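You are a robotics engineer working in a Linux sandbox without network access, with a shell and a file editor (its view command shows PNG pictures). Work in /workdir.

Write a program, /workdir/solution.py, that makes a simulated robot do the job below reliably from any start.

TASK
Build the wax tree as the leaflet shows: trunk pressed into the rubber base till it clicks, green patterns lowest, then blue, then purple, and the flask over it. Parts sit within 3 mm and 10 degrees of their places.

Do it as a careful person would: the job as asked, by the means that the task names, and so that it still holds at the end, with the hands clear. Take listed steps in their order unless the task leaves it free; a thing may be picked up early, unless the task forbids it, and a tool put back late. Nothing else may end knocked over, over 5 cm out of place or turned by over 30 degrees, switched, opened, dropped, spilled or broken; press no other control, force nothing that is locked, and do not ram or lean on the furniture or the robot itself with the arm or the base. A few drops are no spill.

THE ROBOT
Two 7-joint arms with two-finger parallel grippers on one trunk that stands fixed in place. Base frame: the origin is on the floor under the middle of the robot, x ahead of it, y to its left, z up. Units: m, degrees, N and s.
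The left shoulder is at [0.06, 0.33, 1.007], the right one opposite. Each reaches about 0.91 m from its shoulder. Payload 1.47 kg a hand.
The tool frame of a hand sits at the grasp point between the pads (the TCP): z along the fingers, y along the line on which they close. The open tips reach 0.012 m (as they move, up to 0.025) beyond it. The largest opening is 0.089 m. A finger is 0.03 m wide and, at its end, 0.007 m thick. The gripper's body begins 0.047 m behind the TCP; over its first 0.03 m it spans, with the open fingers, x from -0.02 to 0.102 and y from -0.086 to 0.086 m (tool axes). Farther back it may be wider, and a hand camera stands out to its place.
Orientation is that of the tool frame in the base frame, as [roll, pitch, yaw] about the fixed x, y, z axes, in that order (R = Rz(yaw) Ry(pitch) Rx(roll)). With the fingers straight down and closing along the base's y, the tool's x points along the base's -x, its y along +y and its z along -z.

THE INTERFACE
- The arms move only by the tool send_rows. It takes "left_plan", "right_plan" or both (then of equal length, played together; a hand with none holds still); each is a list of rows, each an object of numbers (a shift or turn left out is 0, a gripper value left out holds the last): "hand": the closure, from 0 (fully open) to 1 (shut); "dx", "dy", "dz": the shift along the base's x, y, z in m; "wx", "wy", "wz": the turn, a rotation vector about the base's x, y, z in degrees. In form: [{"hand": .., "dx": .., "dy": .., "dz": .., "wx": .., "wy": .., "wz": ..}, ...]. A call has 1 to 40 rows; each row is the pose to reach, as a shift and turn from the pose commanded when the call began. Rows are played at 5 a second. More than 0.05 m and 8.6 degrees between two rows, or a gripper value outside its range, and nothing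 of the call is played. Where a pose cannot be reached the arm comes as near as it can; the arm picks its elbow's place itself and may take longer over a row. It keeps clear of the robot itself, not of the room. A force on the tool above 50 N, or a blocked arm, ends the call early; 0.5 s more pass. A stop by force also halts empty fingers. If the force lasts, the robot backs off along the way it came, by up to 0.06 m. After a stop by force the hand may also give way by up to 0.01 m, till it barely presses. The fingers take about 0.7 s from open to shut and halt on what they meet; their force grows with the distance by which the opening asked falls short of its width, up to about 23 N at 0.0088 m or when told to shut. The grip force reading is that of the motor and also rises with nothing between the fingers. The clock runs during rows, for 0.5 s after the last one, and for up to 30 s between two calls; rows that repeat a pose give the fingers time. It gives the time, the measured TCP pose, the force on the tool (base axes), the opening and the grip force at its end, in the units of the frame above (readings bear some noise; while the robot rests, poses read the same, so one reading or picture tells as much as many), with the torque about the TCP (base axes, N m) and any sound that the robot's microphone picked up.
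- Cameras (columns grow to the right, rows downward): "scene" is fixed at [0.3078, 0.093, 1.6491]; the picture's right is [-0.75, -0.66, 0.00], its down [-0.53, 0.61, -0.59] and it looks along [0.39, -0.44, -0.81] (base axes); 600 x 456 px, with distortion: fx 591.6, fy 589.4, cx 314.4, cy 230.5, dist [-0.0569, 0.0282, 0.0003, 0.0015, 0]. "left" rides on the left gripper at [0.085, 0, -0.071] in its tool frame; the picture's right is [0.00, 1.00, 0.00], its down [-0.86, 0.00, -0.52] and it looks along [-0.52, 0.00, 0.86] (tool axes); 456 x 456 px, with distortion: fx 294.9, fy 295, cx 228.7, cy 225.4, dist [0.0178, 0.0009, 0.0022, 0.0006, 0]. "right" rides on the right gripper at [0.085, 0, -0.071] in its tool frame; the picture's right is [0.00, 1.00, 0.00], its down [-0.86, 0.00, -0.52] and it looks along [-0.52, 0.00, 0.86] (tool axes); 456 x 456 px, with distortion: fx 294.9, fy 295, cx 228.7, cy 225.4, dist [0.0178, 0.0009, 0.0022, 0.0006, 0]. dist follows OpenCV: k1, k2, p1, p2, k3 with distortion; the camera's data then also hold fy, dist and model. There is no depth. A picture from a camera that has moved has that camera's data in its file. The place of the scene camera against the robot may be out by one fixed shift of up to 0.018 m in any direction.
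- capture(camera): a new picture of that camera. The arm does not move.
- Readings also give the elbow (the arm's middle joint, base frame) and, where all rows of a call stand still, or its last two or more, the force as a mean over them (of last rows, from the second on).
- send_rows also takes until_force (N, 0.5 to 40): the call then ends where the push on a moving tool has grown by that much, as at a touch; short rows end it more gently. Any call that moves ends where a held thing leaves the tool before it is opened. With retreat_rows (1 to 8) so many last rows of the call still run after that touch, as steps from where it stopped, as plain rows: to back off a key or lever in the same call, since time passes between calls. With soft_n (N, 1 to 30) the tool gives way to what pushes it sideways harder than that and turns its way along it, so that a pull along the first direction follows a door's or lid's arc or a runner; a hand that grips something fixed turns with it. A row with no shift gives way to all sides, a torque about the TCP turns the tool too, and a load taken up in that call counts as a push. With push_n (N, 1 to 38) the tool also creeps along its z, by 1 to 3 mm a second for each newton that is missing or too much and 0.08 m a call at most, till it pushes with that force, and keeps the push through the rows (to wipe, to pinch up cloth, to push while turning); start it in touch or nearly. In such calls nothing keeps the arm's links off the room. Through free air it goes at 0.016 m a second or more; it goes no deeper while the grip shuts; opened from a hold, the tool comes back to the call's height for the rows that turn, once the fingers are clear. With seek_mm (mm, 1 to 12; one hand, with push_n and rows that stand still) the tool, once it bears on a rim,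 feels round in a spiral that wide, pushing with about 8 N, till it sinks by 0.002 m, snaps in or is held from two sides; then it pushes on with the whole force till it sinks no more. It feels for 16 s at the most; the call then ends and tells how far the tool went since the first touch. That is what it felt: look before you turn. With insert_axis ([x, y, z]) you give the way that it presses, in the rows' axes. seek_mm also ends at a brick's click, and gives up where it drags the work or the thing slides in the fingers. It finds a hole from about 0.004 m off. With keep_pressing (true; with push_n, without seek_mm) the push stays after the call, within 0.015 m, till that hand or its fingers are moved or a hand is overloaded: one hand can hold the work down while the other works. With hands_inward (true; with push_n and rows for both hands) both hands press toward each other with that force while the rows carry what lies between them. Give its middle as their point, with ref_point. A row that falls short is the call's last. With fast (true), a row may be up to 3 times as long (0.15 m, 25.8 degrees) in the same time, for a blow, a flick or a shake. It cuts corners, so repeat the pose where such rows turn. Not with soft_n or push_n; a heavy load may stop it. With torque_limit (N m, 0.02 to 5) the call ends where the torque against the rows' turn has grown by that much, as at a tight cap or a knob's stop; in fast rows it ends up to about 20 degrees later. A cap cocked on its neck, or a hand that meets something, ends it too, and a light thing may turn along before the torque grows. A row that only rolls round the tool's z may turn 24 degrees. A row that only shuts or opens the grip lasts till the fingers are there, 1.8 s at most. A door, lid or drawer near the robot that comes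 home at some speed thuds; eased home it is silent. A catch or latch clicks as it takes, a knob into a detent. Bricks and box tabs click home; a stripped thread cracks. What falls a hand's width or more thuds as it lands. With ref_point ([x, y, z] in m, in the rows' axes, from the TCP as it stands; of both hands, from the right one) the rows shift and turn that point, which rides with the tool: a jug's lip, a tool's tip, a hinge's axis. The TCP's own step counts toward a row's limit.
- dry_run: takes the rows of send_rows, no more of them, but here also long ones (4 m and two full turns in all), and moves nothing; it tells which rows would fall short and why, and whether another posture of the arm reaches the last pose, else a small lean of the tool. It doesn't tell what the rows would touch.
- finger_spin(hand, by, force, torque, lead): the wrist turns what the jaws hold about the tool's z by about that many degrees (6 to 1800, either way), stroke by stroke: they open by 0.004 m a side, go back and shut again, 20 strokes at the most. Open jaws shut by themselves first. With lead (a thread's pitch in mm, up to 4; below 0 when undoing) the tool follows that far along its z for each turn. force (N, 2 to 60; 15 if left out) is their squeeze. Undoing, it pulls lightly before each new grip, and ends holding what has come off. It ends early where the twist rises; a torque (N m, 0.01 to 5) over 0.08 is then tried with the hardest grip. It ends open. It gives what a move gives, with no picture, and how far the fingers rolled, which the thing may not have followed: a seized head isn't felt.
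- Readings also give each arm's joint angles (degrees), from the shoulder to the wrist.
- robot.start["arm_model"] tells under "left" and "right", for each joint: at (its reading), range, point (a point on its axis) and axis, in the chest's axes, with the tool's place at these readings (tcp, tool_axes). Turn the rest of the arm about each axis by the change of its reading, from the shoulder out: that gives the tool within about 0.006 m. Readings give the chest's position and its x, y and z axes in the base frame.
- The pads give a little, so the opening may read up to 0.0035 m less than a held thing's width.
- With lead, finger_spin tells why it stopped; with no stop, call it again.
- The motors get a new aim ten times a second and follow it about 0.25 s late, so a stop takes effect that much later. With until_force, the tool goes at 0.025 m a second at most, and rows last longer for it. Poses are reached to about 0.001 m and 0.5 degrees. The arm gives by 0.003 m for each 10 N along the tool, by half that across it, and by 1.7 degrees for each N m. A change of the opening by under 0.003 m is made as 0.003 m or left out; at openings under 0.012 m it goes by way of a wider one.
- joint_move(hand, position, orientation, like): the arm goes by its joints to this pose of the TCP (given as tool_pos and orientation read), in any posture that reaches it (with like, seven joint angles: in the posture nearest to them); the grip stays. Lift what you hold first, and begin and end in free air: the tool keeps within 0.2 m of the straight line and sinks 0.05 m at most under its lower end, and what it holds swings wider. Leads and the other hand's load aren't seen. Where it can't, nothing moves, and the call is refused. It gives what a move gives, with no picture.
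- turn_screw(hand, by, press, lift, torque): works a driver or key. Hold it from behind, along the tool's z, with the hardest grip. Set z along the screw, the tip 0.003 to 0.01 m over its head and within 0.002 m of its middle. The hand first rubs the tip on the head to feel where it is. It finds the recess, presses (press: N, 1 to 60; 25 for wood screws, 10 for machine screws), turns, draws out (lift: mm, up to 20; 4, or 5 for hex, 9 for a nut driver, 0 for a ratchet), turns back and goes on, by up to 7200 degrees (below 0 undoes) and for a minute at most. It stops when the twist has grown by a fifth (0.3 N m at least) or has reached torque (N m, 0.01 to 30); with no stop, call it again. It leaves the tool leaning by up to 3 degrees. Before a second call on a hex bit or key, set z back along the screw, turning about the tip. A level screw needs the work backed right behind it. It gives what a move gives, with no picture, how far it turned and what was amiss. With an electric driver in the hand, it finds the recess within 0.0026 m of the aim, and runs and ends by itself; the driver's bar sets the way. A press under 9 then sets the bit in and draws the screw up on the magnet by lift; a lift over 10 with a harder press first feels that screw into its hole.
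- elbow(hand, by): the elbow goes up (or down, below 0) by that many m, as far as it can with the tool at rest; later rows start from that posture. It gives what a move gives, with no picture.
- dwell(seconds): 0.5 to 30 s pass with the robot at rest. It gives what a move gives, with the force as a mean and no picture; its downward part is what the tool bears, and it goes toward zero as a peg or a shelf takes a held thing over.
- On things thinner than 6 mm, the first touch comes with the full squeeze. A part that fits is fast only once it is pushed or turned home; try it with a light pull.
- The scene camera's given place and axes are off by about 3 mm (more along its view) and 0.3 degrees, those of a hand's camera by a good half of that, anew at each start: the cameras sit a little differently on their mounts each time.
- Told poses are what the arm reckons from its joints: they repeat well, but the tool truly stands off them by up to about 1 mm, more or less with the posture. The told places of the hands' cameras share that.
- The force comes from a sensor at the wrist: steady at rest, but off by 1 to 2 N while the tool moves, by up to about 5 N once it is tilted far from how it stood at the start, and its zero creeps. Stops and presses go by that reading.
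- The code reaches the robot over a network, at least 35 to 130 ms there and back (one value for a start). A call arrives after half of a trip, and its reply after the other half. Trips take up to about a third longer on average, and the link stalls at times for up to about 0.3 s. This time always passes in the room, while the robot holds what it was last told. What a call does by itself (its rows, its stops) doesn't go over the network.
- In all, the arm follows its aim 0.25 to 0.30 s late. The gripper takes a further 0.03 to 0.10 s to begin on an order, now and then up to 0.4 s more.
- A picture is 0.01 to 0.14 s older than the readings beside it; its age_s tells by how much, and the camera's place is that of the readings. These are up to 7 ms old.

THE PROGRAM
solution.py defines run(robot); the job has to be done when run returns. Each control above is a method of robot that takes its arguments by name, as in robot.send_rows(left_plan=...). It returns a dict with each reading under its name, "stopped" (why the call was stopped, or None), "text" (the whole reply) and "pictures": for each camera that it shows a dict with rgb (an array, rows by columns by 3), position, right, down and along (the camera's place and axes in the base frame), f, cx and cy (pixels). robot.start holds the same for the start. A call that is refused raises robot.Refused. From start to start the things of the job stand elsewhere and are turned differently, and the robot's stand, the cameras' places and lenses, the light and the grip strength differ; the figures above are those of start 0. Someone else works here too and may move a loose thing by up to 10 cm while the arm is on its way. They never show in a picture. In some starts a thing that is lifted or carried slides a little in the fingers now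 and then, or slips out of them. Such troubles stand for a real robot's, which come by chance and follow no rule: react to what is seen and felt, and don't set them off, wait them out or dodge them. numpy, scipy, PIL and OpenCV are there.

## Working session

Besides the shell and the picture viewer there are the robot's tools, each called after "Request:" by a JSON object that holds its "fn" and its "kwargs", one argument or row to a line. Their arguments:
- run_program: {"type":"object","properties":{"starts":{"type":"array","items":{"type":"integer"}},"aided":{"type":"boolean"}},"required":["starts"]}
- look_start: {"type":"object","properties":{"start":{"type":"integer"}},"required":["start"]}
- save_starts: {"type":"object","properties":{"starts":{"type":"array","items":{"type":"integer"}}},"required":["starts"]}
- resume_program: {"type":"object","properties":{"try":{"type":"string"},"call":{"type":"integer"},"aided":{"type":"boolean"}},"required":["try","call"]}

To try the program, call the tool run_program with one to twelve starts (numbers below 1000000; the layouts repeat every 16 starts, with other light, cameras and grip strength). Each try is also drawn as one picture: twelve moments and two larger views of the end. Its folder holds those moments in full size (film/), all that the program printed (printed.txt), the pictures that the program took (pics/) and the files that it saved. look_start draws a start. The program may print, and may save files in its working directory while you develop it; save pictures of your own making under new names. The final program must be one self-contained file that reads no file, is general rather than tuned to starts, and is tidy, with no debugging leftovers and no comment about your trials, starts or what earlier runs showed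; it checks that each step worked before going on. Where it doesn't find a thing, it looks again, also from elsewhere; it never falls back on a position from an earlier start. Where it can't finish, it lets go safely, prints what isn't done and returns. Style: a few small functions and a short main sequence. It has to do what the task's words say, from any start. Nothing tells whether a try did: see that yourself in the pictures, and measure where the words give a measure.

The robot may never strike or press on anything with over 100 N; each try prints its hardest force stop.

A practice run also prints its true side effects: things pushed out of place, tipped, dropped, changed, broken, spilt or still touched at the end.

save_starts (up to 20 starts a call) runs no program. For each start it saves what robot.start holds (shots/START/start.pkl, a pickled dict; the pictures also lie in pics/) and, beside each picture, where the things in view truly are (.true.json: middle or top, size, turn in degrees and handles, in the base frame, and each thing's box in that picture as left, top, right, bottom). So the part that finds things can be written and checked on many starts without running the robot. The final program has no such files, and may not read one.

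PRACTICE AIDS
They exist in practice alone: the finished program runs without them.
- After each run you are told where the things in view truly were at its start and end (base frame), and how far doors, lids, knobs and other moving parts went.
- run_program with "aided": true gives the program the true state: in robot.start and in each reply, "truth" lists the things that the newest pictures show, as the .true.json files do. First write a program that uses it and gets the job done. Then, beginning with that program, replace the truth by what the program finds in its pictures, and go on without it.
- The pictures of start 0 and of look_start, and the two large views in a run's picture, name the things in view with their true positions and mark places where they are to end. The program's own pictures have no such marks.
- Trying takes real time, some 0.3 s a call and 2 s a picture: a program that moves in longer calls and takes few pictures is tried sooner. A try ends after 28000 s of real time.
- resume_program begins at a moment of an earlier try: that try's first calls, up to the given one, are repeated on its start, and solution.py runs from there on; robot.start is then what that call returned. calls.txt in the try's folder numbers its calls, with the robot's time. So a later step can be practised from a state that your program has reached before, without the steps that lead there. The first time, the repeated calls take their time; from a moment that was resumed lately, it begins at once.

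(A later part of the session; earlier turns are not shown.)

Request:
{"fn": "run_program", "kwargs": {
  "starts": [36,37,38,39,40,41,42,43,44,45,46,47],
  "aided": true
}}

```text
start 36: the program ran to its end; ended at 850 s after 445 calls; force stops 0; side effects: none; picture: runs/018_start36/film.png
truly, at the start (base frame, m): rubber sprue base middle [0.688, -0.374, 0.752], turned -56.0 degrees; wax band pattern middle [0.6, -0.072, 0.763], turned -102.0 degrees; wax band pattern middle [0.592, -0.114, 0.763], turned -102.0 degrees; wax band pattern middle [0.583, -0.155, 0.763], turned -102.0 degrees; wax band pattern middle [0.575, -0.196, 0.763], turned -102.0 degrees; wax signet pattern middle [0.645, -0.082, 0.764], turned -102.0 degrees; wax signet pattern middle [0.637, -0.123, 0.764], turned -102.0 degrees; wax signet pattern middle [0.628, -0.164, 0.764], turned -102.0 degrees; wax signet pattern middle [0.62, -0.205, 0.764], turned -102.0 degrees; wax bezel pattern middle [0.69, -0.091, 0.766], turned -102.0 degrees; wax bezel pattern middle [0.682, -0.132, 0.766], turned -102.0 degrees; wax bezel pattern middle [0.673, -0.173, 0.766], turned -102.0 degrees; wax bezel pattern middle [0.665, -0.214, 0.766], turned -102.0 degrees; casting flask middle [0.68, -0.67, 0.805], turned -67.0 degrees; wax sprue trunk middle [0.599, -0.549, 0.801], turned -93.0 degrees; trunk holder middle [0.599, -0.549, 0.75], turned -93.0 degrees
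truly, at the end (base frame, m): rubber sprue base middle [0.696, -0.377, 0.752], turned 131.0 degrees; wax band pattern middle [0.694, -0.398, 0.791], turned -105.0 degrees; wax band pattern middle [0.674, -0.376, 0.791], turned -173.0 degrees; wax band pattern middle [0.697, -0.355, 0.791], turned 78.0 degrees; wax band pattern middle [0.717, -0.378, 0.791], turned 7.0 degrees; wax signet pattern middle [0.679, -0.392, 0.819], turned -128.0 degrees; wax signet pattern middle [0.71, -0.393, 0.819], turned -38.0 degrees; wax signet pattern middle [0.712, -0.362, 0.819], turned 52.0 degrees; wax signet pattern middle [0.681, -0.36, 0.819], turned 142.0 degrees; wax bezel pattern middle [0.694, -0.4, 0.847], turned -96.0 degrees; wax bezel pattern middle [0.719, -0.378, 0.846], turned -53.0 degrees; wax bezel pattern middle [0.698, -0.354, 0.846], turned 75.0 degrees; wax bezel pattern middle [0.672, -0.375, 0.846], turned -173.0 degrees; casting flask middle [0.695, -0.377, 0.813], turned -85.0 degrees; wax sprue trunk middle [0.696, -0.377, 0.806], turned 131.0 degrees; trunk holder middle [0.599, -0.549, 0.75], turned -93.0 degrees
c445 The wax tree is built.
c445 pics 80 setbacks 0 real s 1261

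start 37: the program ran to its end; ended at 897 s after 464 calls; force stops 0; side effects: none; picture: runs/018_start37/film.png
truly, at the start (base frame, m): rubber sprue base middle [0.687, -0.418, 0.752], turned -83.0 degrees; wax band pattern middle [0.607, -0.126, 0.763], turned -56.0 degrees; wax band pattern middle [0.63, -0.161, 0.763], turned -56.0 degrees; wax band pattern middle [0.654, -0.196, 0.763], turned -56.0 degrees; wax band pattern middle [0.677, -0.231, 0.763], turned -56.0 degrees; wax signet pattern middle [0.645, -0.101, 0.764], turned -56.0 degrees; wax signet pattern middle [0.669, -0.136, 0.764], turned -56.0 degrees; wax signet pattern middle [0.692, -0.171, 0.764], turned -56.0 degrees; wax signet pattern middle [0.715, -0.206, 0.764], turned -56.0 degrees; wax bezel pattern middle [0.684, -0.075, 0.766], turned -56.0 degrees; wax bezel pattern middle [0.707, -0.11, 0.766], turned -56.0 degrees; wax bezel pattern middle [0.73, -0.145, 0.766], turned -56.0 degrees; wax bezel pattern middle [0.753, -0.18, 0.766], turned -56.0 degrees; casting flask middle [0.731, -0.643, 0.805], turned -93.0 degrees; wax sprue trunk middle [0.556, -0.479, 0.801], turned -96.0 degrees; trunk holder middle [0.556, -0.479, 0.75], turned -96.0 degrees
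truly, at the end (base frame, m): rubber sprue base middle [0.697, -0.418, 0.752], turned 127.0 degrees; wax band pattern middle [0.694, -0.44, 0.791], turned -87.0 degrees; wax band pattern middle [0.675, -0.416, 0.791], turned -177.0 degrees; wax band pattern middle [0.7, -0.397, 0.791], turned 70.0 degrees; wax signet pattern middle [0.71, -0.436, 0.819], turned -42.0 degrees; wax signet pattern middle [0.714, -0.405, 0.819], turned 27.0 degrees; wax signet pattern middle [0.683, -0.401, 0.819], turned 138.0 degrees; wax signet pattern middle [0.678, -0.431, 0.819], turned -155.0 degrees; wax bezel pattern middle [0.674, -0.415, 0.846], turned -177.0 degrees; wax bezel pattern middle [0.693, -0.441, 0.847], turned -101.0 degrees; wax bezel pattern middle [0.72, -0.422, 0.847], turned -18.0 degrees; wax bezel pattern middle [0.7, -0.395, 0.847], turned 85.0 degrees; casting flask middle [0.697, -0.419, 0.813], turned -119.0 degrees; wax sprue trunk middle [0.697, -0.418, 0.806], turned 127.0 degrees; trunk holder middle [0.556, -0.479, 0.75], turned -96.0 degrees; wax tree leaflet middle [0.924, -0.474, 0.873], turned -91.0 degrees
c464 The wax tree is built.
c464 pics 83 setbacks 0 real s 1420

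start 38: the program ran to its end; ended at 905 s after 489 calls; force stops 0; side effects: none; picture: runs/018_start38/film.png
truly, at the start (base frame, m): rubber sprue base middle [0.665, -0.365, 0.752], turned -122.0 degrees; wax band pattern middle [0.662, -0.084, 0.763], turned -98.0 degrees; wax band pattern middle [0.656, -0.126, 0.763], turned -98.0 degrees; wax band pattern middle [0.65, -0.167, 0.763], turned -98.0 degrees; wax band pattern middle [0.645, -0.209, 0.763], turned -98.0 degrees; wax signet pattern middle [0.708, -0.09, 0.764], turned -98.0 degrees; wax signet pattern middle [0.702, -0.132, 0.764], turned -98.0 degrees; wax signet pattern middle [0.696, -0.174, 0.764], turned -98.0 degrees; wax signet pattern middle [0.69, -0.215, 0.764], turned -98.0 degrees; wax bezel pattern middle [0.753, -0.097, 0.766], turned -98.0 degrees; wax bezel pattern middle [0.747, -0.138, 0.766], turned -98.0 degrees; wax bezel pattern middle [0.741, -0.18, 0.766], turned -98.0 degrees; wax bezel pattern middle [0.736, -0.222, 0.766], turned -98.0 degrees; casting flask middle [0.768, -0.66, 0.805], turned -127.0 degrees; wax sprue trunk middle [0.72, -0.514, 0.801], turned -59.0 degrees; scrap tray middle [0.695, 0.1, 0.754], turned -90.0 degrees
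truly, at the end (base frame, m): rubber sprue base middle [0.668, -0.362, 0.752], turned -138.0 degrees; wax band pattern middle [0.668, -0.34, 0.791], turned 98.0 degrees; wax band pattern middle [0.667, -0.383, 0.791], turned -104.0 degrees; wax band pattern middle [0.646, -0.361, 0.791], turned -172.0 degrees; wax signet pattern middle [0.651, -0.376, 0.819], turned -149.0 degrees; wax signet pattern middle [0.653, -0.345, 0.819], turned 129.0 degrees; wax signet pattern middle [0.685, -0.347, 0.819], turned 38.0 degrees; wax signet pattern middle [0.683, -0.378, 0.819], turned -37.0 degrees; wax bezel pattern middle [0.666, -0.385, 0.846], turned 78.0 degrees; wax bezel pattern middle [0.645, -0.361, 0.846], turned -171.0 degrees; wax bezel pattern middle [0.67, -0.339, 0.846], turned 76.0 degrees; wax bezel pattern middle [0.691, -0.363, 0.846], turned 8.0 degrees; casting flask middle [0.668, -0.361, 0.813], turned -146.0 degrees; wax sprue trunk middle [0.668, -0.362, 0.806], turned -48.0 degrees; trunk holder middle [0.72, -0.515, 0.75], turned -59.0 degrees; pattern block middle [0.699, -0.153, 0.748], turned -98.0 degrees
c489 The wax tree is built.
c489 pics 89 setbacks 0 real s 1459

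start 39: the program ran to its end; ended at 828 s after 442 calls; force stops 0; side effects: none; picture: runs/018_start39/film.png
truly, at the start (base frame, m): rubber sprue base middle [0.678, -0.404, 0.752], turned -61.0 degrees; wax band pattern middle [0.626, -0.05, 0.763], turned -111.0 degrees; wax band pattern middle [0.61, -0.089, 0.763], turned -111.0 degrees; wax band pattern middle [0.595, -0.128, 0.763], turned -111.0 degrees; wax band pattern middle [0.579, -0.167, 0.763], turned -111.0 degrees; wax signet pattern middle [0.668, -0.067, 0.764], turned -111.0 degrees; wax signet pattern middle [0.653, -0.106, 0.764], turned -111.0 degrees; wax signet pattern middle [0.638, -0.145, 0.764], turned -111.0 degrees; wax signet pattern middle [0.622, -0.184, 0.764], turned -111.0 degrees; wax bezel pattern middle [0.711, -0.083, 0.766], turned -111.0 degrees; wax bezel pattern middle [0.696, -0.123, 0.766], turned -111.0 degrees; wax bezel pattern middle [0.68, -0.162, 0.766], turned -111.0 degrees; wax bezel pattern middle [0.665, -0.201, 0.766], turned -111.0 degrees; casting flask middle [0.784, -0.6, 0.805], turned -66.0 degrees; wax sprue trunk middle [0.588, -0.575, 0.801], turned -102.0 degrees; trunk holder middle [0.588, -0.575, 0.75], turned -102.0 degrees
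truly, at the end (base frame, m): rubber sprue base middle [0.685, -0.404, 0.752], turned 129.0 degrees; wax band pattern middle [0.683, -0.426, 0.791], turned -85.0 degrees; wax band pattern middle [0.663, -0.403, 0.791], turned -175.0 degrees; wax band pattern middle [0.687, -0.383, 0.791], turned 73.0 degrees; wax band pattern middle [0.706, -0.406, 0.791], turned 5.0 degrees; wax signet pattern middle [0.67, -0.387, 0.819], turned 140.0 degrees; wax signet pattern middle [0.702, -0.39, 0.819], turned 50.0 degrees; wax signet pattern middle [0.667, -0.418, 0.819], turned -151.0 degrees; wax signet pattern middle [0.699, -0.421, 0.819], turned -40.0 degrees; wax bezel pattern middle [0.661, -0.402, 0.846], turned -175.0 degrees; wax bezel pattern middle [0.682, -0.427, 0.847], turned -97.0 degrees; wax bezel pattern middle [0.708, -0.406, 0.846], turned 5.0 degrees; wax bezel pattern middle [0.687, -0.381, 0.846], turned 95.0 degrees; casting flask middle [0.685, -0.404, 0.813], turned -94.0 degrees; wax sprue trunk middle [0.685, -0.404, 0.806], turned 129.0 degrees; trunk holder middle [0.588, -0.575, 0.75], turned -102.0 degrees
c442 The wax tree is built.
c442 pics 81 setbacks 0 real s 1218

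start 40: the program ran to its end; ended at 882 s after 464 calls; force stops 0; side effects: none; picture: runs/018_start40/film.png
truly, at the start (base frame, m): rubber sprue base middle [0.727, -0.41, 0.752], turned -94.0 degrees; wax band pattern middle [0.657, -0.122, 0.763], turned -112.0 degrees; wax band pattern middle [0.641, -0.161, 0.763], turned -112.0 degrees; wax band pattern middle [0.625, -0.2, 0.763], turned -112.0 degrees; wax band pattern middle [0.61, -0.239, 0.763], turned -112.0 degrees; wax signet pattern middle [0.699, -0.139, 0.764], turned -112.0 degrees; wax signet pattern middle [0.684, -0.178, 0.764], turned -112.0 degrees; wax signet pattern middle [0.668, -0.217, 0.764], turned -112.0 degrees; wax signet pattern middle [0.653, -0.256, 0.764], turned -112.0 degrees; wax bezel pattern middle [0.742, -0.156, 0.766], turned -112.0 degrees; wax bezel pattern middle [0.726, -0.195, 0.766], turned -112.0 degrees; wax bezel pattern middle [0.711, -0.234, 0.766], turned -112.0 degrees; wax bezel pattern middle [0.695, -0.273, 0.766], turned -112.0 degrees; casting flask middle [0.737, -0.623, 0.805], turned -70.0 degrees; wax sprue trunk middle [0.599, -0.467, 0.801], turned -77.0 degrees; trunk holder middle [0.599, -0.467, 0.75], turned -77.0 degrees
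truly, at the end (base frame, m): rubber sprue base middle [0.712, -0.408, 0.752], turned 129.0 degrees; wax band pattern middle [0.711, -0.43, 0.791], turned -85.0 degrees; wax band pattern middle [0.691, -0.406, 0.791], turned 169.0 degrees; wax band pattern middle [0.714, -0.387, 0.791], turned 95.0 degrees; wax band pattern middle [0.734, -0.411, 0.791], turned -16.0 degrees; wax signet pattern middle [0.698, -0.391, 0.819], turned 140.0 degrees; wax signet pattern middle [0.695, -0.423, 0.819], turned -130.0 degrees; wax signet pattern middle [0.73, -0.395, 0.819], turned 34.0 degrees; wax signet pattern middle [0.727, -0.425, 0.819], turned -40.0 degrees; wax bezel pattern middle [0.714, -0.385, 0.846], turned 95.0 degrees; wax bezel pattern middle [0.71, -0.431, 0.847], turned -100.0 degrees; wax bezel pattern middle [0.689, -0.406, 0.846], turned -175.0 degrees; wax bezel pattern middle [0.736, -0.41, 0.846], turned 5.0 degrees; casting flask middle [0.712, -0.409, 0.813], turned -99.0 degrees; wax sprue trunk middle [0.712, -0.408, 0.806], turned 129.0 degrees; trunk holder middle [0.599, -0.467, 0.75], turned -77.0 degrees
c464 The wax tree is built.
c464 pics 89 setbacks 1 real s 1313

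start 41: the program ran to its end; ended at 869 s after 459 calls; force stops 0; side effects: none; picture: runs/018_start41/film.png
truly, at the start (base frame, m): rubber sprue base middle [0.667, -0.411, 0.752], turned -91.0 degrees; wax band pattern middle [0.665, -0.059, 0.763], turned -98.0 degrees; wax band pattern middle [0.659, -0.1, 0.763], turned -98.0 degrees; wax band pattern middle [0.652, -0.142, 0.763], turned -98.0 degrees; wax band pattern middle [0.646, -0.183, 0.763], turned -98.0 degrees; wax signet pattern middle [0.71, -0.066, 0.764], turned -99.0 degrees; wax signet pattern middle [0.704, -0.107, 0.764], turned -99.0 degrees; wax signet pattern middle [0.698, -0.149, 0.764], turned -99.0 degrees; wax signet pattern middle [0.692, -0.19, 0.764], turned -99.0 degrees; wax bezel pattern middle [0.756, -0.072, 0.766], turned -98.0 degrees; wax bezel pattern middle [0.75, -0.114, 0.766], turned -98.0 degrees; wax bezel pattern middle [0.743, -0.155, 0.766], turned -98.0 degrees; wax bezel pattern middle [0.737, -0.197, 0.766], turned -98.0 degrees; casting flask middle [0.733, -0.683, 0.805], turned -92.0 degrees; wax sprue trunk middle [0.653, -0.563, 0.801], turned -82.0 degrees
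truly, at the end (base frame, m): rubber sprue base middle [0.674, -0.411, 0.752], turned 128.0 degrees; wax band pattern middle [0.672, -0.432, 0.791], turned -86.0 degrees; wax band pattern middle [0.653, -0.408, 0.791], turned 162.0 degrees; wax band pattern middle [0.677, -0.389, 0.791], turned 73.0 degrees; wax band pattern middle [0.696, -0.413, 0.791], turned -19.0 degrees; wax signet pattern middle [0.657, -0.424, 0.819], turned -137.0 degrees; wax signet pattern middle [0.688, -0.428, 0.819], turned -57.0 degrees; wax signet pattern middle [0.661, -0.393, 0.819], turned 117.0 degrees; wax signet pattern middle [0.692, -0.397, 0.819], turned 37.0 degrees; wax bezel pattern middle [0.677, -0.387, 0.846], turned -86.0 degrees; wax bezel pattern middle [0.671, -0.434, 0.847], turned 80.0 degrees; wax bezel pattern middle [0.697, -0.413, 0.846], turned 4.0 degrees; wax bezel pattern middle [0.651, -0.408, 0.846], turned -176.0 degrees; casting flask middle [0.674, -0.41, 0.813], turned -115.0 degrees; wax sprue trunk middle [0.674, -0.411, 0.806], turned 128.0 degrees; trunk holder middle [0.653, -0.563, 0.75], turned -82.0 degrees
c459 The wax tree is built.
c459 pics 85 setbacks 0 real s 1302

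start 42: the program ran to its end; ended at 882 s after 473 calls; force stops 0; side effects: none; picture: runs/018_start42/film.png
truly, at the start (base frame, m): rubber sprue base middle [0.682, -0.415, 0.752], turned -83.0 degrees; wax band pattern middle [0.649, -0.112, 0.763], turned -106.0 degrees; wax band pattern middle [0.638, -0.152, 0.763], turned -106.0 degrees; wax band pattern middle [0.627, -0.193, 0.763], turned -106.0 degrees; wax band pattern middle [0.615, -0.233, 0.763], turned -106.0 degrees; wax signet pattern middle [0.694, -0.125, 0.764], turned -106.0 degrees; wax signet pattern middle [0.682, -0.165, 0.764], turned -106.0 degrees; wax signet pattern middle [0.671, -0.205, 0.764], turned -106.0 degrees; wax signet pattern middle [0.659, -0.246, 0.764], turned -106.0 degrees; wax bezel pattern middle [0.738, -0.137, 0.766], turned -106.0 degrees; wax bezel pattern middle [0.726, -0.178, 0.766], turned -106.0 degrees; wax bezel pattern middle [0.715, -0.218, 0.766], turned -106.0 degrees; wax bezel pattern middle [0.704, -0.258, 0.766], turned -106.0 degrees; casting flask middle [0.778, -0.649, 0.805], turned -58.0 degrees; wax sprue trunk middle [0.594, -0.593, 0.801], turned -65.0 degrees; scrap tray middle [0.695, 0.1, 0.754], turned -90.0 degrees
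truly, at the end (base frame, m): rubber sprue base middle [0.683, -0.416, 0.752], turned 128.0 degrees; wax band pattern middle [0.681, -0.437, 0.791], turned -95.0 degrees; wax band pattern middle [0.662, -0.413, 0.791], turned 172.0 degrees; wax band pattern middle [0.704, -0.418, 0.791], turned 4.0 degrees; wax band pattern middle [0.685, -0.394, 0.791], turned 94.0 degrees; wax signet pattern middle [0.7, -0.402, 0.819], turned 49.0 degrees; wax signet pattern middle [0.665, -0.43, 0.819], turned -131.0 degrees; wax signet pattern middle [0.669, -0.398, 0.819], turned 139.0 degrees; wax signet pattern middle [0.697, -0.433, 0.819], turned -41.0 degrees; wax bezel pattern middle [0.68, -0.439, 0.847], turned -94.0 degrees; wax bezel pattern middle [0.66, -0.412, 0.847], turned 165.0 degrees; wax bezel pattern middle [0.706, -0.418, 0.846], turned 2.0 degrees; wax bezel pattern middle [0.685, -0.392, 0.846], turned 94.0 degrees; casting flask middle [0.683, -0.416, 0.813], turned -83.0 degrees; wax sprue trunk middle [0.683, -0.416, 0.806], turned 128.0 degrees; trunk holder middle [0.594, -0.593, 0.75], turned -65.0 degrees
c473 The wax tree is built.
c473 pics 86 setbacks 0 real s 1381

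start 43: the program ran to its end; ended at 1276 s after 740 calls; force stops 0; side effects: none; picture: runs/018_start43/film.png
truly, at the start (base frame, m): rubber sprue base middle [0.704, -0.399, 0.752], turned -58.0 degrees; wax band pattern middle [0.652, -0.033, 0.763], turned -108.0 degrees; wax band pattern middle [0.639, -0.073, 0.763], turned -108.0 degrees; wax band pattern middle [0.626, -0.113, 0.763], turned -108.0 degrees; wax band pattern middle [0.613, -0.153, 0.763], turned -108.0 degrees; wax signet pattern middle [0.696, -0.047, 0.764], turned -108.0 degrees; wax signet pattern middle [0.683, -0.087, 0.764], turned -108.0 degrees; wax signet pattern middle [0.67, -0.127, 0.764], turned -108.0 degrees; wax signet pattern middle [0.657, -0.167, 0.764], turned -108.0 degrees; wax bezel pattern middle [0.74, -0.061, 0.766], turned -108.0 degrees; wax bezel pattern middle [0.727, -0.101, 0.766], turned -108.0 degrees; wax bezel pattern middle [0.714, -0.141, 0.766], turned -108.0 degrees; wax bezel pattern middle [0.701, -0.181, 0.766], turned -108.0 degrees; casting flask middle [0.8, -0.592, 0.805], turned -73.0 degrees; wax sprue trunk middle [0.601, -0.573, 0.801], turned -112.0 degrees; trunk holder middle [0.601, -0.573, 0.75], turned -112.0 degrees
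truly, at the end (base frame, m): rubber sprue base middle [0.704, -0.404, 0.752], turned 121.0 degrees; wax band pattern middle [0.699, -0.425, 0.791], turned -107.0 degrees; wax band pattern middle [0.725, -0.409, 0.791], turned -22.0 degrees; wax band pattern middle [0.683, -0.399, 0.791], turned 176.0 degrees; wax band pattern middle [0.709, -0.383, 0.791], turned 66.0 degrees; wax signet pattern middle [0.692, -0.385, 0.819], turned 132.0 degrees; wax signet pattern middle [0.685, -0.415, 0.819], turned -160.0 degrees; wax signet pattern middle [0.723, -0.393, 0.819], turned 17.0 degrees; wax signet pattern middle [0.715, -0.423, 0.819], turned -124.0 degrees; wax bezel pattern middle [0.703, -0.449, 0.759], turned 135.0 degrees; wax bezel pattern middle [0.681, -0.399, 0.846], turned 178.0 degrees; wax bezel pattern middle [0.71, -0.382, 0.847], turned 74.0 degrees; wax bezel pattern middle [0.726, -0.41, 0.847], turned -24.0 degrees; casting flask middle [0.8, -0.592, 0.805], turned -73.0 degrees; wax sprue trunk middle [0.704, -0.404, 0.806], turned 31.0 degrees; pattern block middle [0.677, -0.107, 0.748], turned -108.0 degrees
c740 Not done: setting the purple patterns, putting the flask over the tree
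c740 pics 187 setbacks 12 real s 1864

start 44: the program ran to its end; ended at 955 s after 521 calls; force stops 0; side effects: none; picture: runs/018_start44/film.png
truly, at the start (base frame, m): rubber sprue base middle [0.667, -0.41, 0.752], turned -93.0 degrees; wax band pattern middle [0.556, -0.138, 0.763], turned -79.0 degrees; wax band pattern middle [0.564, -0.179, 0.763], turned -79.0 degrees; wax band pattern middle [0.572, -0.221, 0.763], turned -79.0 degrees; wax band pattern middle [0.58, -0.262, 0.763], turned -79.0 degrees; wax signet pattern middle [0.601, -0.13, 0.764], turned -79.0 degrees; wax signet pattern middle [0.609, -0.171, 0.764], turned -79.0 degrees; wax signet pattern middle [0.617, -0.212, 0.764], turned -79.0 degrees; wax signet pattern middle [0.625, -0.253, 0.764], turned -79.0 degrees; wax bezel pattern middle [0.646, -0.121, 0.766], turned -79.0 degrees; wax bezel pattern middle [0.654, -0.162, 0.766], turned -79.0 degrees; wax bezel pattern middle [0.662, -0.203, 0.766], turned -79.0 degrees; wax bezel pattern middle [0.67, -0.245, 0.766], turned -79.0 degrees; casting flask middle [0.839, -0.642, 0.805], turned -62.0 degrees; wax sprue trunk middle [0.665, -0.57, 0.801], turned -128.0 degrees; pattern block middle [0.613, -0.191, 0.748], turned -79.0 degrees
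truly, at the end (base frame, m): rubber sprue base middle [0.672, -0.419, 0.752], turned 128.0 degrees; wax band pattern middle [0.651, -0.416, 0.791], turned 164.0 degrees; wax band pattern middle [0.67, -0.44, 0.791], turned -86.0 degrees; wax band pattern middle [0.675, -0.398, 0.791], turned 71.0 degrees; wax band pattern middle [0.694, -0.422, 0.791], turned -19.0 degrees; wax signet pattern middle [0.655, -0.433, 0.819], turned -131.0 degrees; wax signet pattern middle [0.659, -0.401, 0.819], turned 117.0 degrees; wax signet pattern middle [0.69, -0.405, 0.819], turned 49.0 degrees; wax signet pattern middle [0.686, -0.437, 0.819], turned -63.0 degrees; wax bezel pattern middle [0.695, -0.421, 0.846], turned 4.0 degrees; wax bezel pattern middle [0.675, -0.396, 0.846], turned 94.0 degrees; wax bezel pattern middle [0.649, -0.416, 0.846], turned 162.0 degrees; wax bezel pattern middle [0.669, -0.442, 0.847], turned -98.0 degrees; casting flask middle [0.672, -0.418, 0.813], turned -89.0 degrees; wax sprue trunk middle [0.672, -0.419, 0.806], turned 128.0 degrees; trunk holder middle [0.665, -0.57, 0.75], turned -128.0 degrees
c521 The wax tree is built.
c521 pics 96 setbacks 0 real s 1506

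start 45: the program ran to its end; ended at 878 s after 464 calls; force stops 0; side effects: none; picture: runs/018_start45/film.png
truly, at the start (base frame, m): rubber sprue base middle [0.744, -0.357, 0.752], turned -85.0 degrees; wax band pattern middle [0.62, -0.103, 0.763], turned -84.0 degrees; wax band pattern middle [0.625, -0.144, 0.763], turned -84.0 degrees; wax band pattern middle [0.63, -0.186, 0.763], turned -84.0 degrees; wax band pattern middle [0.634, -0.228, 0.763], turned -84.0 degrees; wax signet pattern middle [0.666, -0.097, 0.764], turned -84.0 degrees; wax signet pattern middle [0.671, -0.139, 0.764], turned -84.0 degrees; wax signet pattern middle [0.675, -0.181, 0.764], turned -84.0 degrees; wax signet pattern middle [0.68, -0.223, 0.764], turned -84.0 degrees; wax bezel pattern middle [0.712, -0.092, 0.766], turned -84.0 degrees; wax bezel pattern middle [0.716, -0.134, 0.766], turned -84.0 degrees; wax bezel pattern middle [0.721, -0.176, 0.766], turned -84.0 degrees; wax bezel pattern middle [0.726, -0.218, 0.766], turned -84.0 degrees; casting flask middle [0.844, -0.521, 0.805], turned -81.0 degrees; wax sprue trunk middle [0.581, -0.479, 0.801], turned -129.0 degrees; trunk holder middle [0.581, -0.479, 0.75], turned -129.0 degrees
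truly, at the end (base frame, m): rubber sprue base middle [0.716, -0.361, 0.752], turned 133.0 degrees; wax band pattern middle [0.715, -0.382, 0.791], turned -81.0 degrees; wax band pattern middle [0.716, -0.339, 0.791], turned 77.0 degrees; wax band pattern middle [0.694, -0.36, 0.791], turned 171.0 degrees; wax band pattern middle [0.737, -0.361, 0.791], turned 9.0 degrees; wax signet pattern middle [0.701, -0.344, 0.819], turned 121.0 degrees; wax signet pattern middle [0.699, -0.376, 0.819], turned -126.0 degrees; wax signet pattern middle [0.731, -0.377, 0.819], turned -36.0 degrees; wax signet pattern middle [0.732, -0.345, 0.819], turned 54.0 degrees; wax bezel pattern middle [0.714, -0.384, 0.847], turned -97.0 degrees; wax bezel pattern middle [0.739, -0.361, 0.846], turned 9.0 degrees; wax bezel pattern middle [0.716, -0.337, 0.846], turned 99.0 degrees; wax bezel pattern middle [0.692, -0.36, 0.846], turned -173.0 degrees; casting flask middle [0.716, -0.361, 0.813], turned -110.0 degrees; wax sprue trunk middle [0.716, -0.361, 0.806], turned 43.0 degrees; trunk holder middle [0.581, -0.479, 0.75], turned -129.0 degrees
c464 The wax tree is built.
c464 pics 84 setbacks 0 real s 1353

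start 46: the program ran to its end; ended at 858 s after 456 calls; force stops 0; side effects: none; picture: runs/018_start46/film.png
truly, at the start (base frame, m): rubber sprue base middle [0.668, -0.403, 0.752], turned -119.0 degrees; wax band pattern middle [0.68, -0.088, 0.763], turned -125.0 degrees; wax band pattern middle [0.656, -0.122, 0.763], turned -125.0 degrees; wax band pattern middle [0.632, -0.156, 0.763], turned -125.0 degrees; wax band pattern middle [0.608, -0.191, 0.763], turned -125.0 degrees; wax signet pattern middle [0.718, -0.114, 0.764], turned -125.0 degrees; wax signet pattern middle [0.694, -0.149, 0.764], turned -125.0 degrees; wax signet pattern middle [0.67, -0.183, 0.764], turned -125.0 degrees; wax signet pattern middle [0.645, -0.217, 0.764], turned -125.0 degrees; wax bezel pattern middle [0.755, -0.141, 0.766], turned -125.0 degrees; wax bezel pattern middle [0.731, -0.175, 0.766], turned -125.0 degrees; wax bezel pattern middle [0.707, -0.209, 0.766], turned -125.0 degrees; wax bezel pattern middle [0.683, -0.244, 0.766], turned -125.0 degrees; casting flask middle [0.802, -0.664, 0.805], turned -101.0 degrees; wax sprue trunk middle [0.602, -0.539, 0.801], turned -89.0 degrees; trunk holder middle [0.602, -0.539, 0.75], turned -89.0 degrees
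truly, at the end (base frame, m): rubber sprue base middle [0.677, -0.408, 0.752], turned -142.0 degrees; wax band pattern middle [0.698, -0.41, 0.791], turned 4.0 degrees; wax band pattern middle [0.675, -0.429, 0.791], turned -86.0 degrees; wax band pattern middle [0.679, -0.386, 0.791], turned 71.0 degrees; wax band pattern middle [0.655, -0.405, 0.791], turned 171.0 degrees; wax signet pattern middle [0.659, -0.421, 0.819], turned -153.0 degrees; wax signet pattern middle [0.694, -0.394, 0.819], turned 27.0 degrees; wax signet pattern middle [0.663, -0.39, 0.819], turned 178.0 degrees; wax signet pattern middle [0.691, -0.425, 0.819], turned -41.0 degrees; wax bezel pattern middle [0.7, -0.41, 0.846], turned -176.0 degrees; wax bezel pattern middle [0.653, -0.406, 0.846], turned -176.0 degrees; wax bezel pattern middle [0.674, -0.431, 0.847], turned -98.0 degrees; wax bezel pattern middle [0.679, -0.385, 0.846], turned 94.0 degrees; casting flask middle [0.677, -0.408, 0.813], turned -126.0 degrees; wax sprue trunk middle [0.677, -0.408, 0.806], turned -142.0 degrees; trunk holder middle [0.602, -0.539, 0.75], turned -89.0 degrees
c456 The wax tree is built.
c456 pics 85 setbacks 0 real s 1328

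start 47: the program ran to its end; ended at 843 s after 452 calls; force stops 0; side effects: none; picture: runs/018_start47/film.png
truly, at the start (base frame, m): rubber sprue base middle [0.703, -0.372, 0.752], turned -87.0 degrees; wax band pattern middle [0.646, -0.061, 0.763], turned -94.0 degrees; wax band pattern middle [0.643, -0.103, 0.763], turned -94.0 degrees; wax band pattern middle [0.64, -0.145, 0.763], turned -94.0 degrees; wax band pattern middle [0.637, -0.186, 0.763], turned -94.0 degrees; wax signet pattern middle [0.691, -0.064, 0.764], turned -94.0 degrees; wax signet pattern middle [0.689, -0.106, 0.764], turned -94.0 degrees; wax signet pattern middle [0.686, -0.148, 0.764], turned -94.0 degrees; wax signet pattern middle [0.683, -0.189, 0.764], turned -94.0 degrees; wax bezel pattern middle [0.737, -0.067, 0.766], turned -94.0 degrees; wax bezel pattern middle [0.734, -0.109, 0.766], turned -94.0 degrees; wax bezel pattern middle [0.732, -0.151, 0.766], turned -94.0 degrees; wax bezel pattern middle [0.729, -0.193, 0.766], turned -94.0 degrees; casting flask middle [0.77, -0.635, 0.805], turned -76.0 degrees; wax sprue trunk middle [0.598, -0.596, 0.801], turned -64.0 degrees; scrap tray middle [0.695, 0.1, 0.754], turned -90.0 degrees
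truly, at the end (base frame, m): rubber sprue base middle [0.712, -0.376, 0.752], turned 131.0 degrees; wax band pattern middle [0.691, -0.375, 0.791], turned 171.0 degrees; wax band pattern middle [0.71, -0.398, 0.791], turned -106.0 degrees; wax band pattern middle [0.713, -0.355, 0.791], turned 93.0 degrees; wax band pattern middle [0.734, -0.377, 0.791], turned 7.0 degrees; wax signet pattern middle [0.695, -0.391, 0.819], turned -150.0 degrees; wax signet pattern middle [0.697, -0.36, 0.819], turned 142.0 degrees; wax signet pattern middle [0.729, -0.361, 0.819], turned 52.0 degrees; wax signet pattern middle [0.727, -0.393, 0.819], turned -38.0 degrees; wax bezel pattern middle [0.71, -0.399, 0.847], turned 83.0 degrees; wax bezel pattern middle [0.689, -0.375, 0.846], turned -173.0 degrees; wax bezel pattern middle [0.735, -0.377, 0.846], turned 7.0 degrees; wax bezel pattern middle [0.714, -0.353, 0.846], turned 78.0 degrees; casting flask middle [0.712, -0.376, 0.813], turned -98.0 degrees; wax sprue trunk middle [0.712, -0.376, 0.806], turned 131.0 degrees; trunk holder middle [0.598, -0.596, 0.75], turned -64.0 degrees
c452 The wax tree is built.
c452 pics 81 setbacks 0 real s 1270
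```

```bash
cd /workdir/dev; cat c12.py c13.py dv.py; grep -n "PRINT\|  !" ../runs/018_start43/log.txt | cut -c1-160 | head -40; grep -n "PRINT" ../runs/018_start40/log.txt
```

```text
from dv import *
def errs(r):
    tr=things(r,'sprue trunk')
    if not tr: return {}
    tr=tr[0]; T=shift(*tr['centre'][:2],tr['foot_top_z'][0])@turn(z=tr['yaw']); o={}
    for tier,c in enumerate(TIERS):
        for t in things(r,NAMES[c]):
            if norm(np.subtract(t['centre'],tr['centre'])[:2])>.04: continue
            best=min(((norm(apply(T@turn(z=a)@socket(tier,k),UP*HALF[c])-t['centre']),a,k) for k in range(4) for a in(0,45)))
            S=T@turn(z=best[1])@socket(tier,best[2])
            o[tier,best[2]]=(round(best[0]*1000,1),int(round(wrap(t['yaw']-bearing(S[:,0]),180))),t['tilt'])
    return o
if __name__=='__main__':
  for run in sorted(glob.glob('/workdir/runs/'+sys.argv[1]+'_start*')):
    run=run.split('/')[-1]; R=recs(run); o=errs(R[-1]); print(run[4:],' '.join('%g/%d/%d'%o[k] for k in sorted(o)))
  R=recs(sys.argv[1]+'_start2'); H={}
  for r in R:
    for k,v in errs(r).items():
        if v[0]<4: H.setdefault(k,[]).append('%d/%d'%v[1:])
  for k in sorted(H): print(k,' '.join(H[k][:24:2]))
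from c12 import *
for run in sorted(glob.glob('/workdir/runs/'+sys.argv[1]+'_start*')):
    run=run.split('/')[-1]; R=recs(run); last={}
    for i,r in enumerate(R):
        for k,v in errs(r).items():
            if v[0]<5:
                if abs(v[1])>14 and (k not in last or abs(last[k][0][1]-v[1])>5): print(run,k,last.get(k),'->',v,'v',i,'c',r['call'])
                last[k]=(v,i,r['call'])
import pickle,json,glob,sys
sys.path.insert(0,'/workdir/dev')
from p1 import *
np.set_printoptions(precision=2,suppress=True,linewidth=170)
def tool_of(r,side='right'):
    T=shift(*r[side+'_tool_pos']); T[:3,:3]=Rotation.from_euler('xyz',r[side+'_orientation'],degrees=True).as_matrix(); return T
MOUNT=shift(.085,0,-.071); _a=np.radians(31.1); MOUNT[:3,:3]=np.c_[[0,1,0],[-np.cos(_a),0,-np.sin(_a)],[-np.sin(_a),0,np.cos(_a)]]
def mk(p,w=.089,fix=np.eye(4)):
    tool=camera_pose(p)@inv(MOUNT); return View(p,tool@fix@MOUNT,tool,w)
def ld(f,w=.089,fix=np.eye(4)):
    return mk(pickle.load(open('/workdir/runs/'+f+'.pkl','rb'))['pictures']['right'],w,fix)
def draw(v,items,sc=3,crop=None,size=None):
    a=cv2.resize((255*(np.clip(v.rgb[:,:,::-1],0,255)/255)**.7).astype(np.uint8),None,fx=sc,fy=sc,interpolation=cv2.INTER_CUBIC); al=[]
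    for model,pose in items:
        for sh in model:
            P,N,E,s=v.edges(sh,pose,2); px=v.project(apply(pose,P)); al.append(px)
            for p,e,k in zip(px,E,s):
                cv2.circle(a,tuple(((p+.5)*sc-.5).round().astype(int).tolist()),1,(0,255,255) if k>.5 and norm(p-e)<1 else (255,255,0),-1)
    if size:
        al=np.vstack(al); c=np.clip((al.min(0)+al.max(0))/2 if len(al) else np.array([228,228]),size/2,456-size/2).astype(int); crop=(c[0]-size//2,c[1]-size//2,c[0]+size//2,c[1]+size//2)
    if crop: a=a[crop[1]*sc:crop[3]*sc,crop[0]*sc:crop[2]*sc]
    return a
def grid(ims,cols,out='/workdir/v/m.png'):
    H=max(a.shape[0] for a in ims); W=max(a.shape[1] for a in ims)
    ims=[cv2.copyMakeBorder(a,0,H-a.shape[0],0,W-a.shape[1],0) for a in ims]
    while len(ims)%cols: ims.append(ims[0]*0)
    cv2.imwrite(out,np.vstack([np.hstack(ims[i:i+cols]) for i in range(0,len(ims),cols)]))
def six(T): return np.r_[place(T)*1000,turn_of(T)]
LAY={int(k):v for k,v in json.load(open('/workdir/dev/layouts.json')).items()}
def tru(s,n): return [shift(*t['centre'][:2],t['foot_top_z'][0])@turn(z=t['yaw']) for t in LAY[s%16] if n in t['name']]
_C={}
def rec(run,i):
    f=f'/workdir/runs/{run}/views{i//10:02d}.pkl'
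    if f not in _C: _C[f]=pickle.load(open(f,'rb'))
    return _C[f][i%10]
def recs(run):
    return [r for f in sorted(glob.glob(f'/workdir/runs/{run}/views*.pkl')) for r in pickle.load(open(f,'rb'))]
def vw(r,masked=True):
    return View(dict(r['picture'],rgb=cv2.imdecode(r['picture']['rgb'],1)),r['tool']@r['mount']).hide([apply(r['tool'],s) for s in finger_solids(r['opening']) if masked],0)
NAMES={'green':'band','blue':'signet','purple':'bezel'}; HALF={'green':.017,'blue':.0185,'purple':.01975}
def things(r,n):
    T=r['truth'] or []; T=T['things'] if isinstance(T,dict) else T
    return [t for t in T if n in t['name']]
474:c463 PRINT Setback: the hand met something on its way down
512:c493 PRINT Setback: the fingers didn't get the purple pattern
549:c523 PRINT Setback: the fingers didn't get the purple pattern
579:c548 PRINT Setback: the hand met something on its way down
616:c578 PRINT Setback: the fingers didn't get the purple pattern
649:c603 PRINT Setback: the hand met something on its way down
683:c628 PRINT Setback: the hand met something on its way down
721:c658 PRINT Setback: the fingers didn't get the purple pattern
749:c680 PRINT Setback: the hand has no room
779:c700 PRINT Setback: the hand has no room
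810:c720 PRINT Setback: the hand has no room
839:c740 PRINT Setback: the hand has no room
840:c740 PRINT Not done: setting the purple patterns, putting the flask over the tree
841:c740 PRINT pics 187 setbacks 12 real s 1864
438:c434 PRINT Setback: no standing flask can be found
475:c464 PRINT The wax tree is built.
476:c464 PRINT pics 89 setbacks 1 real s 1313
```

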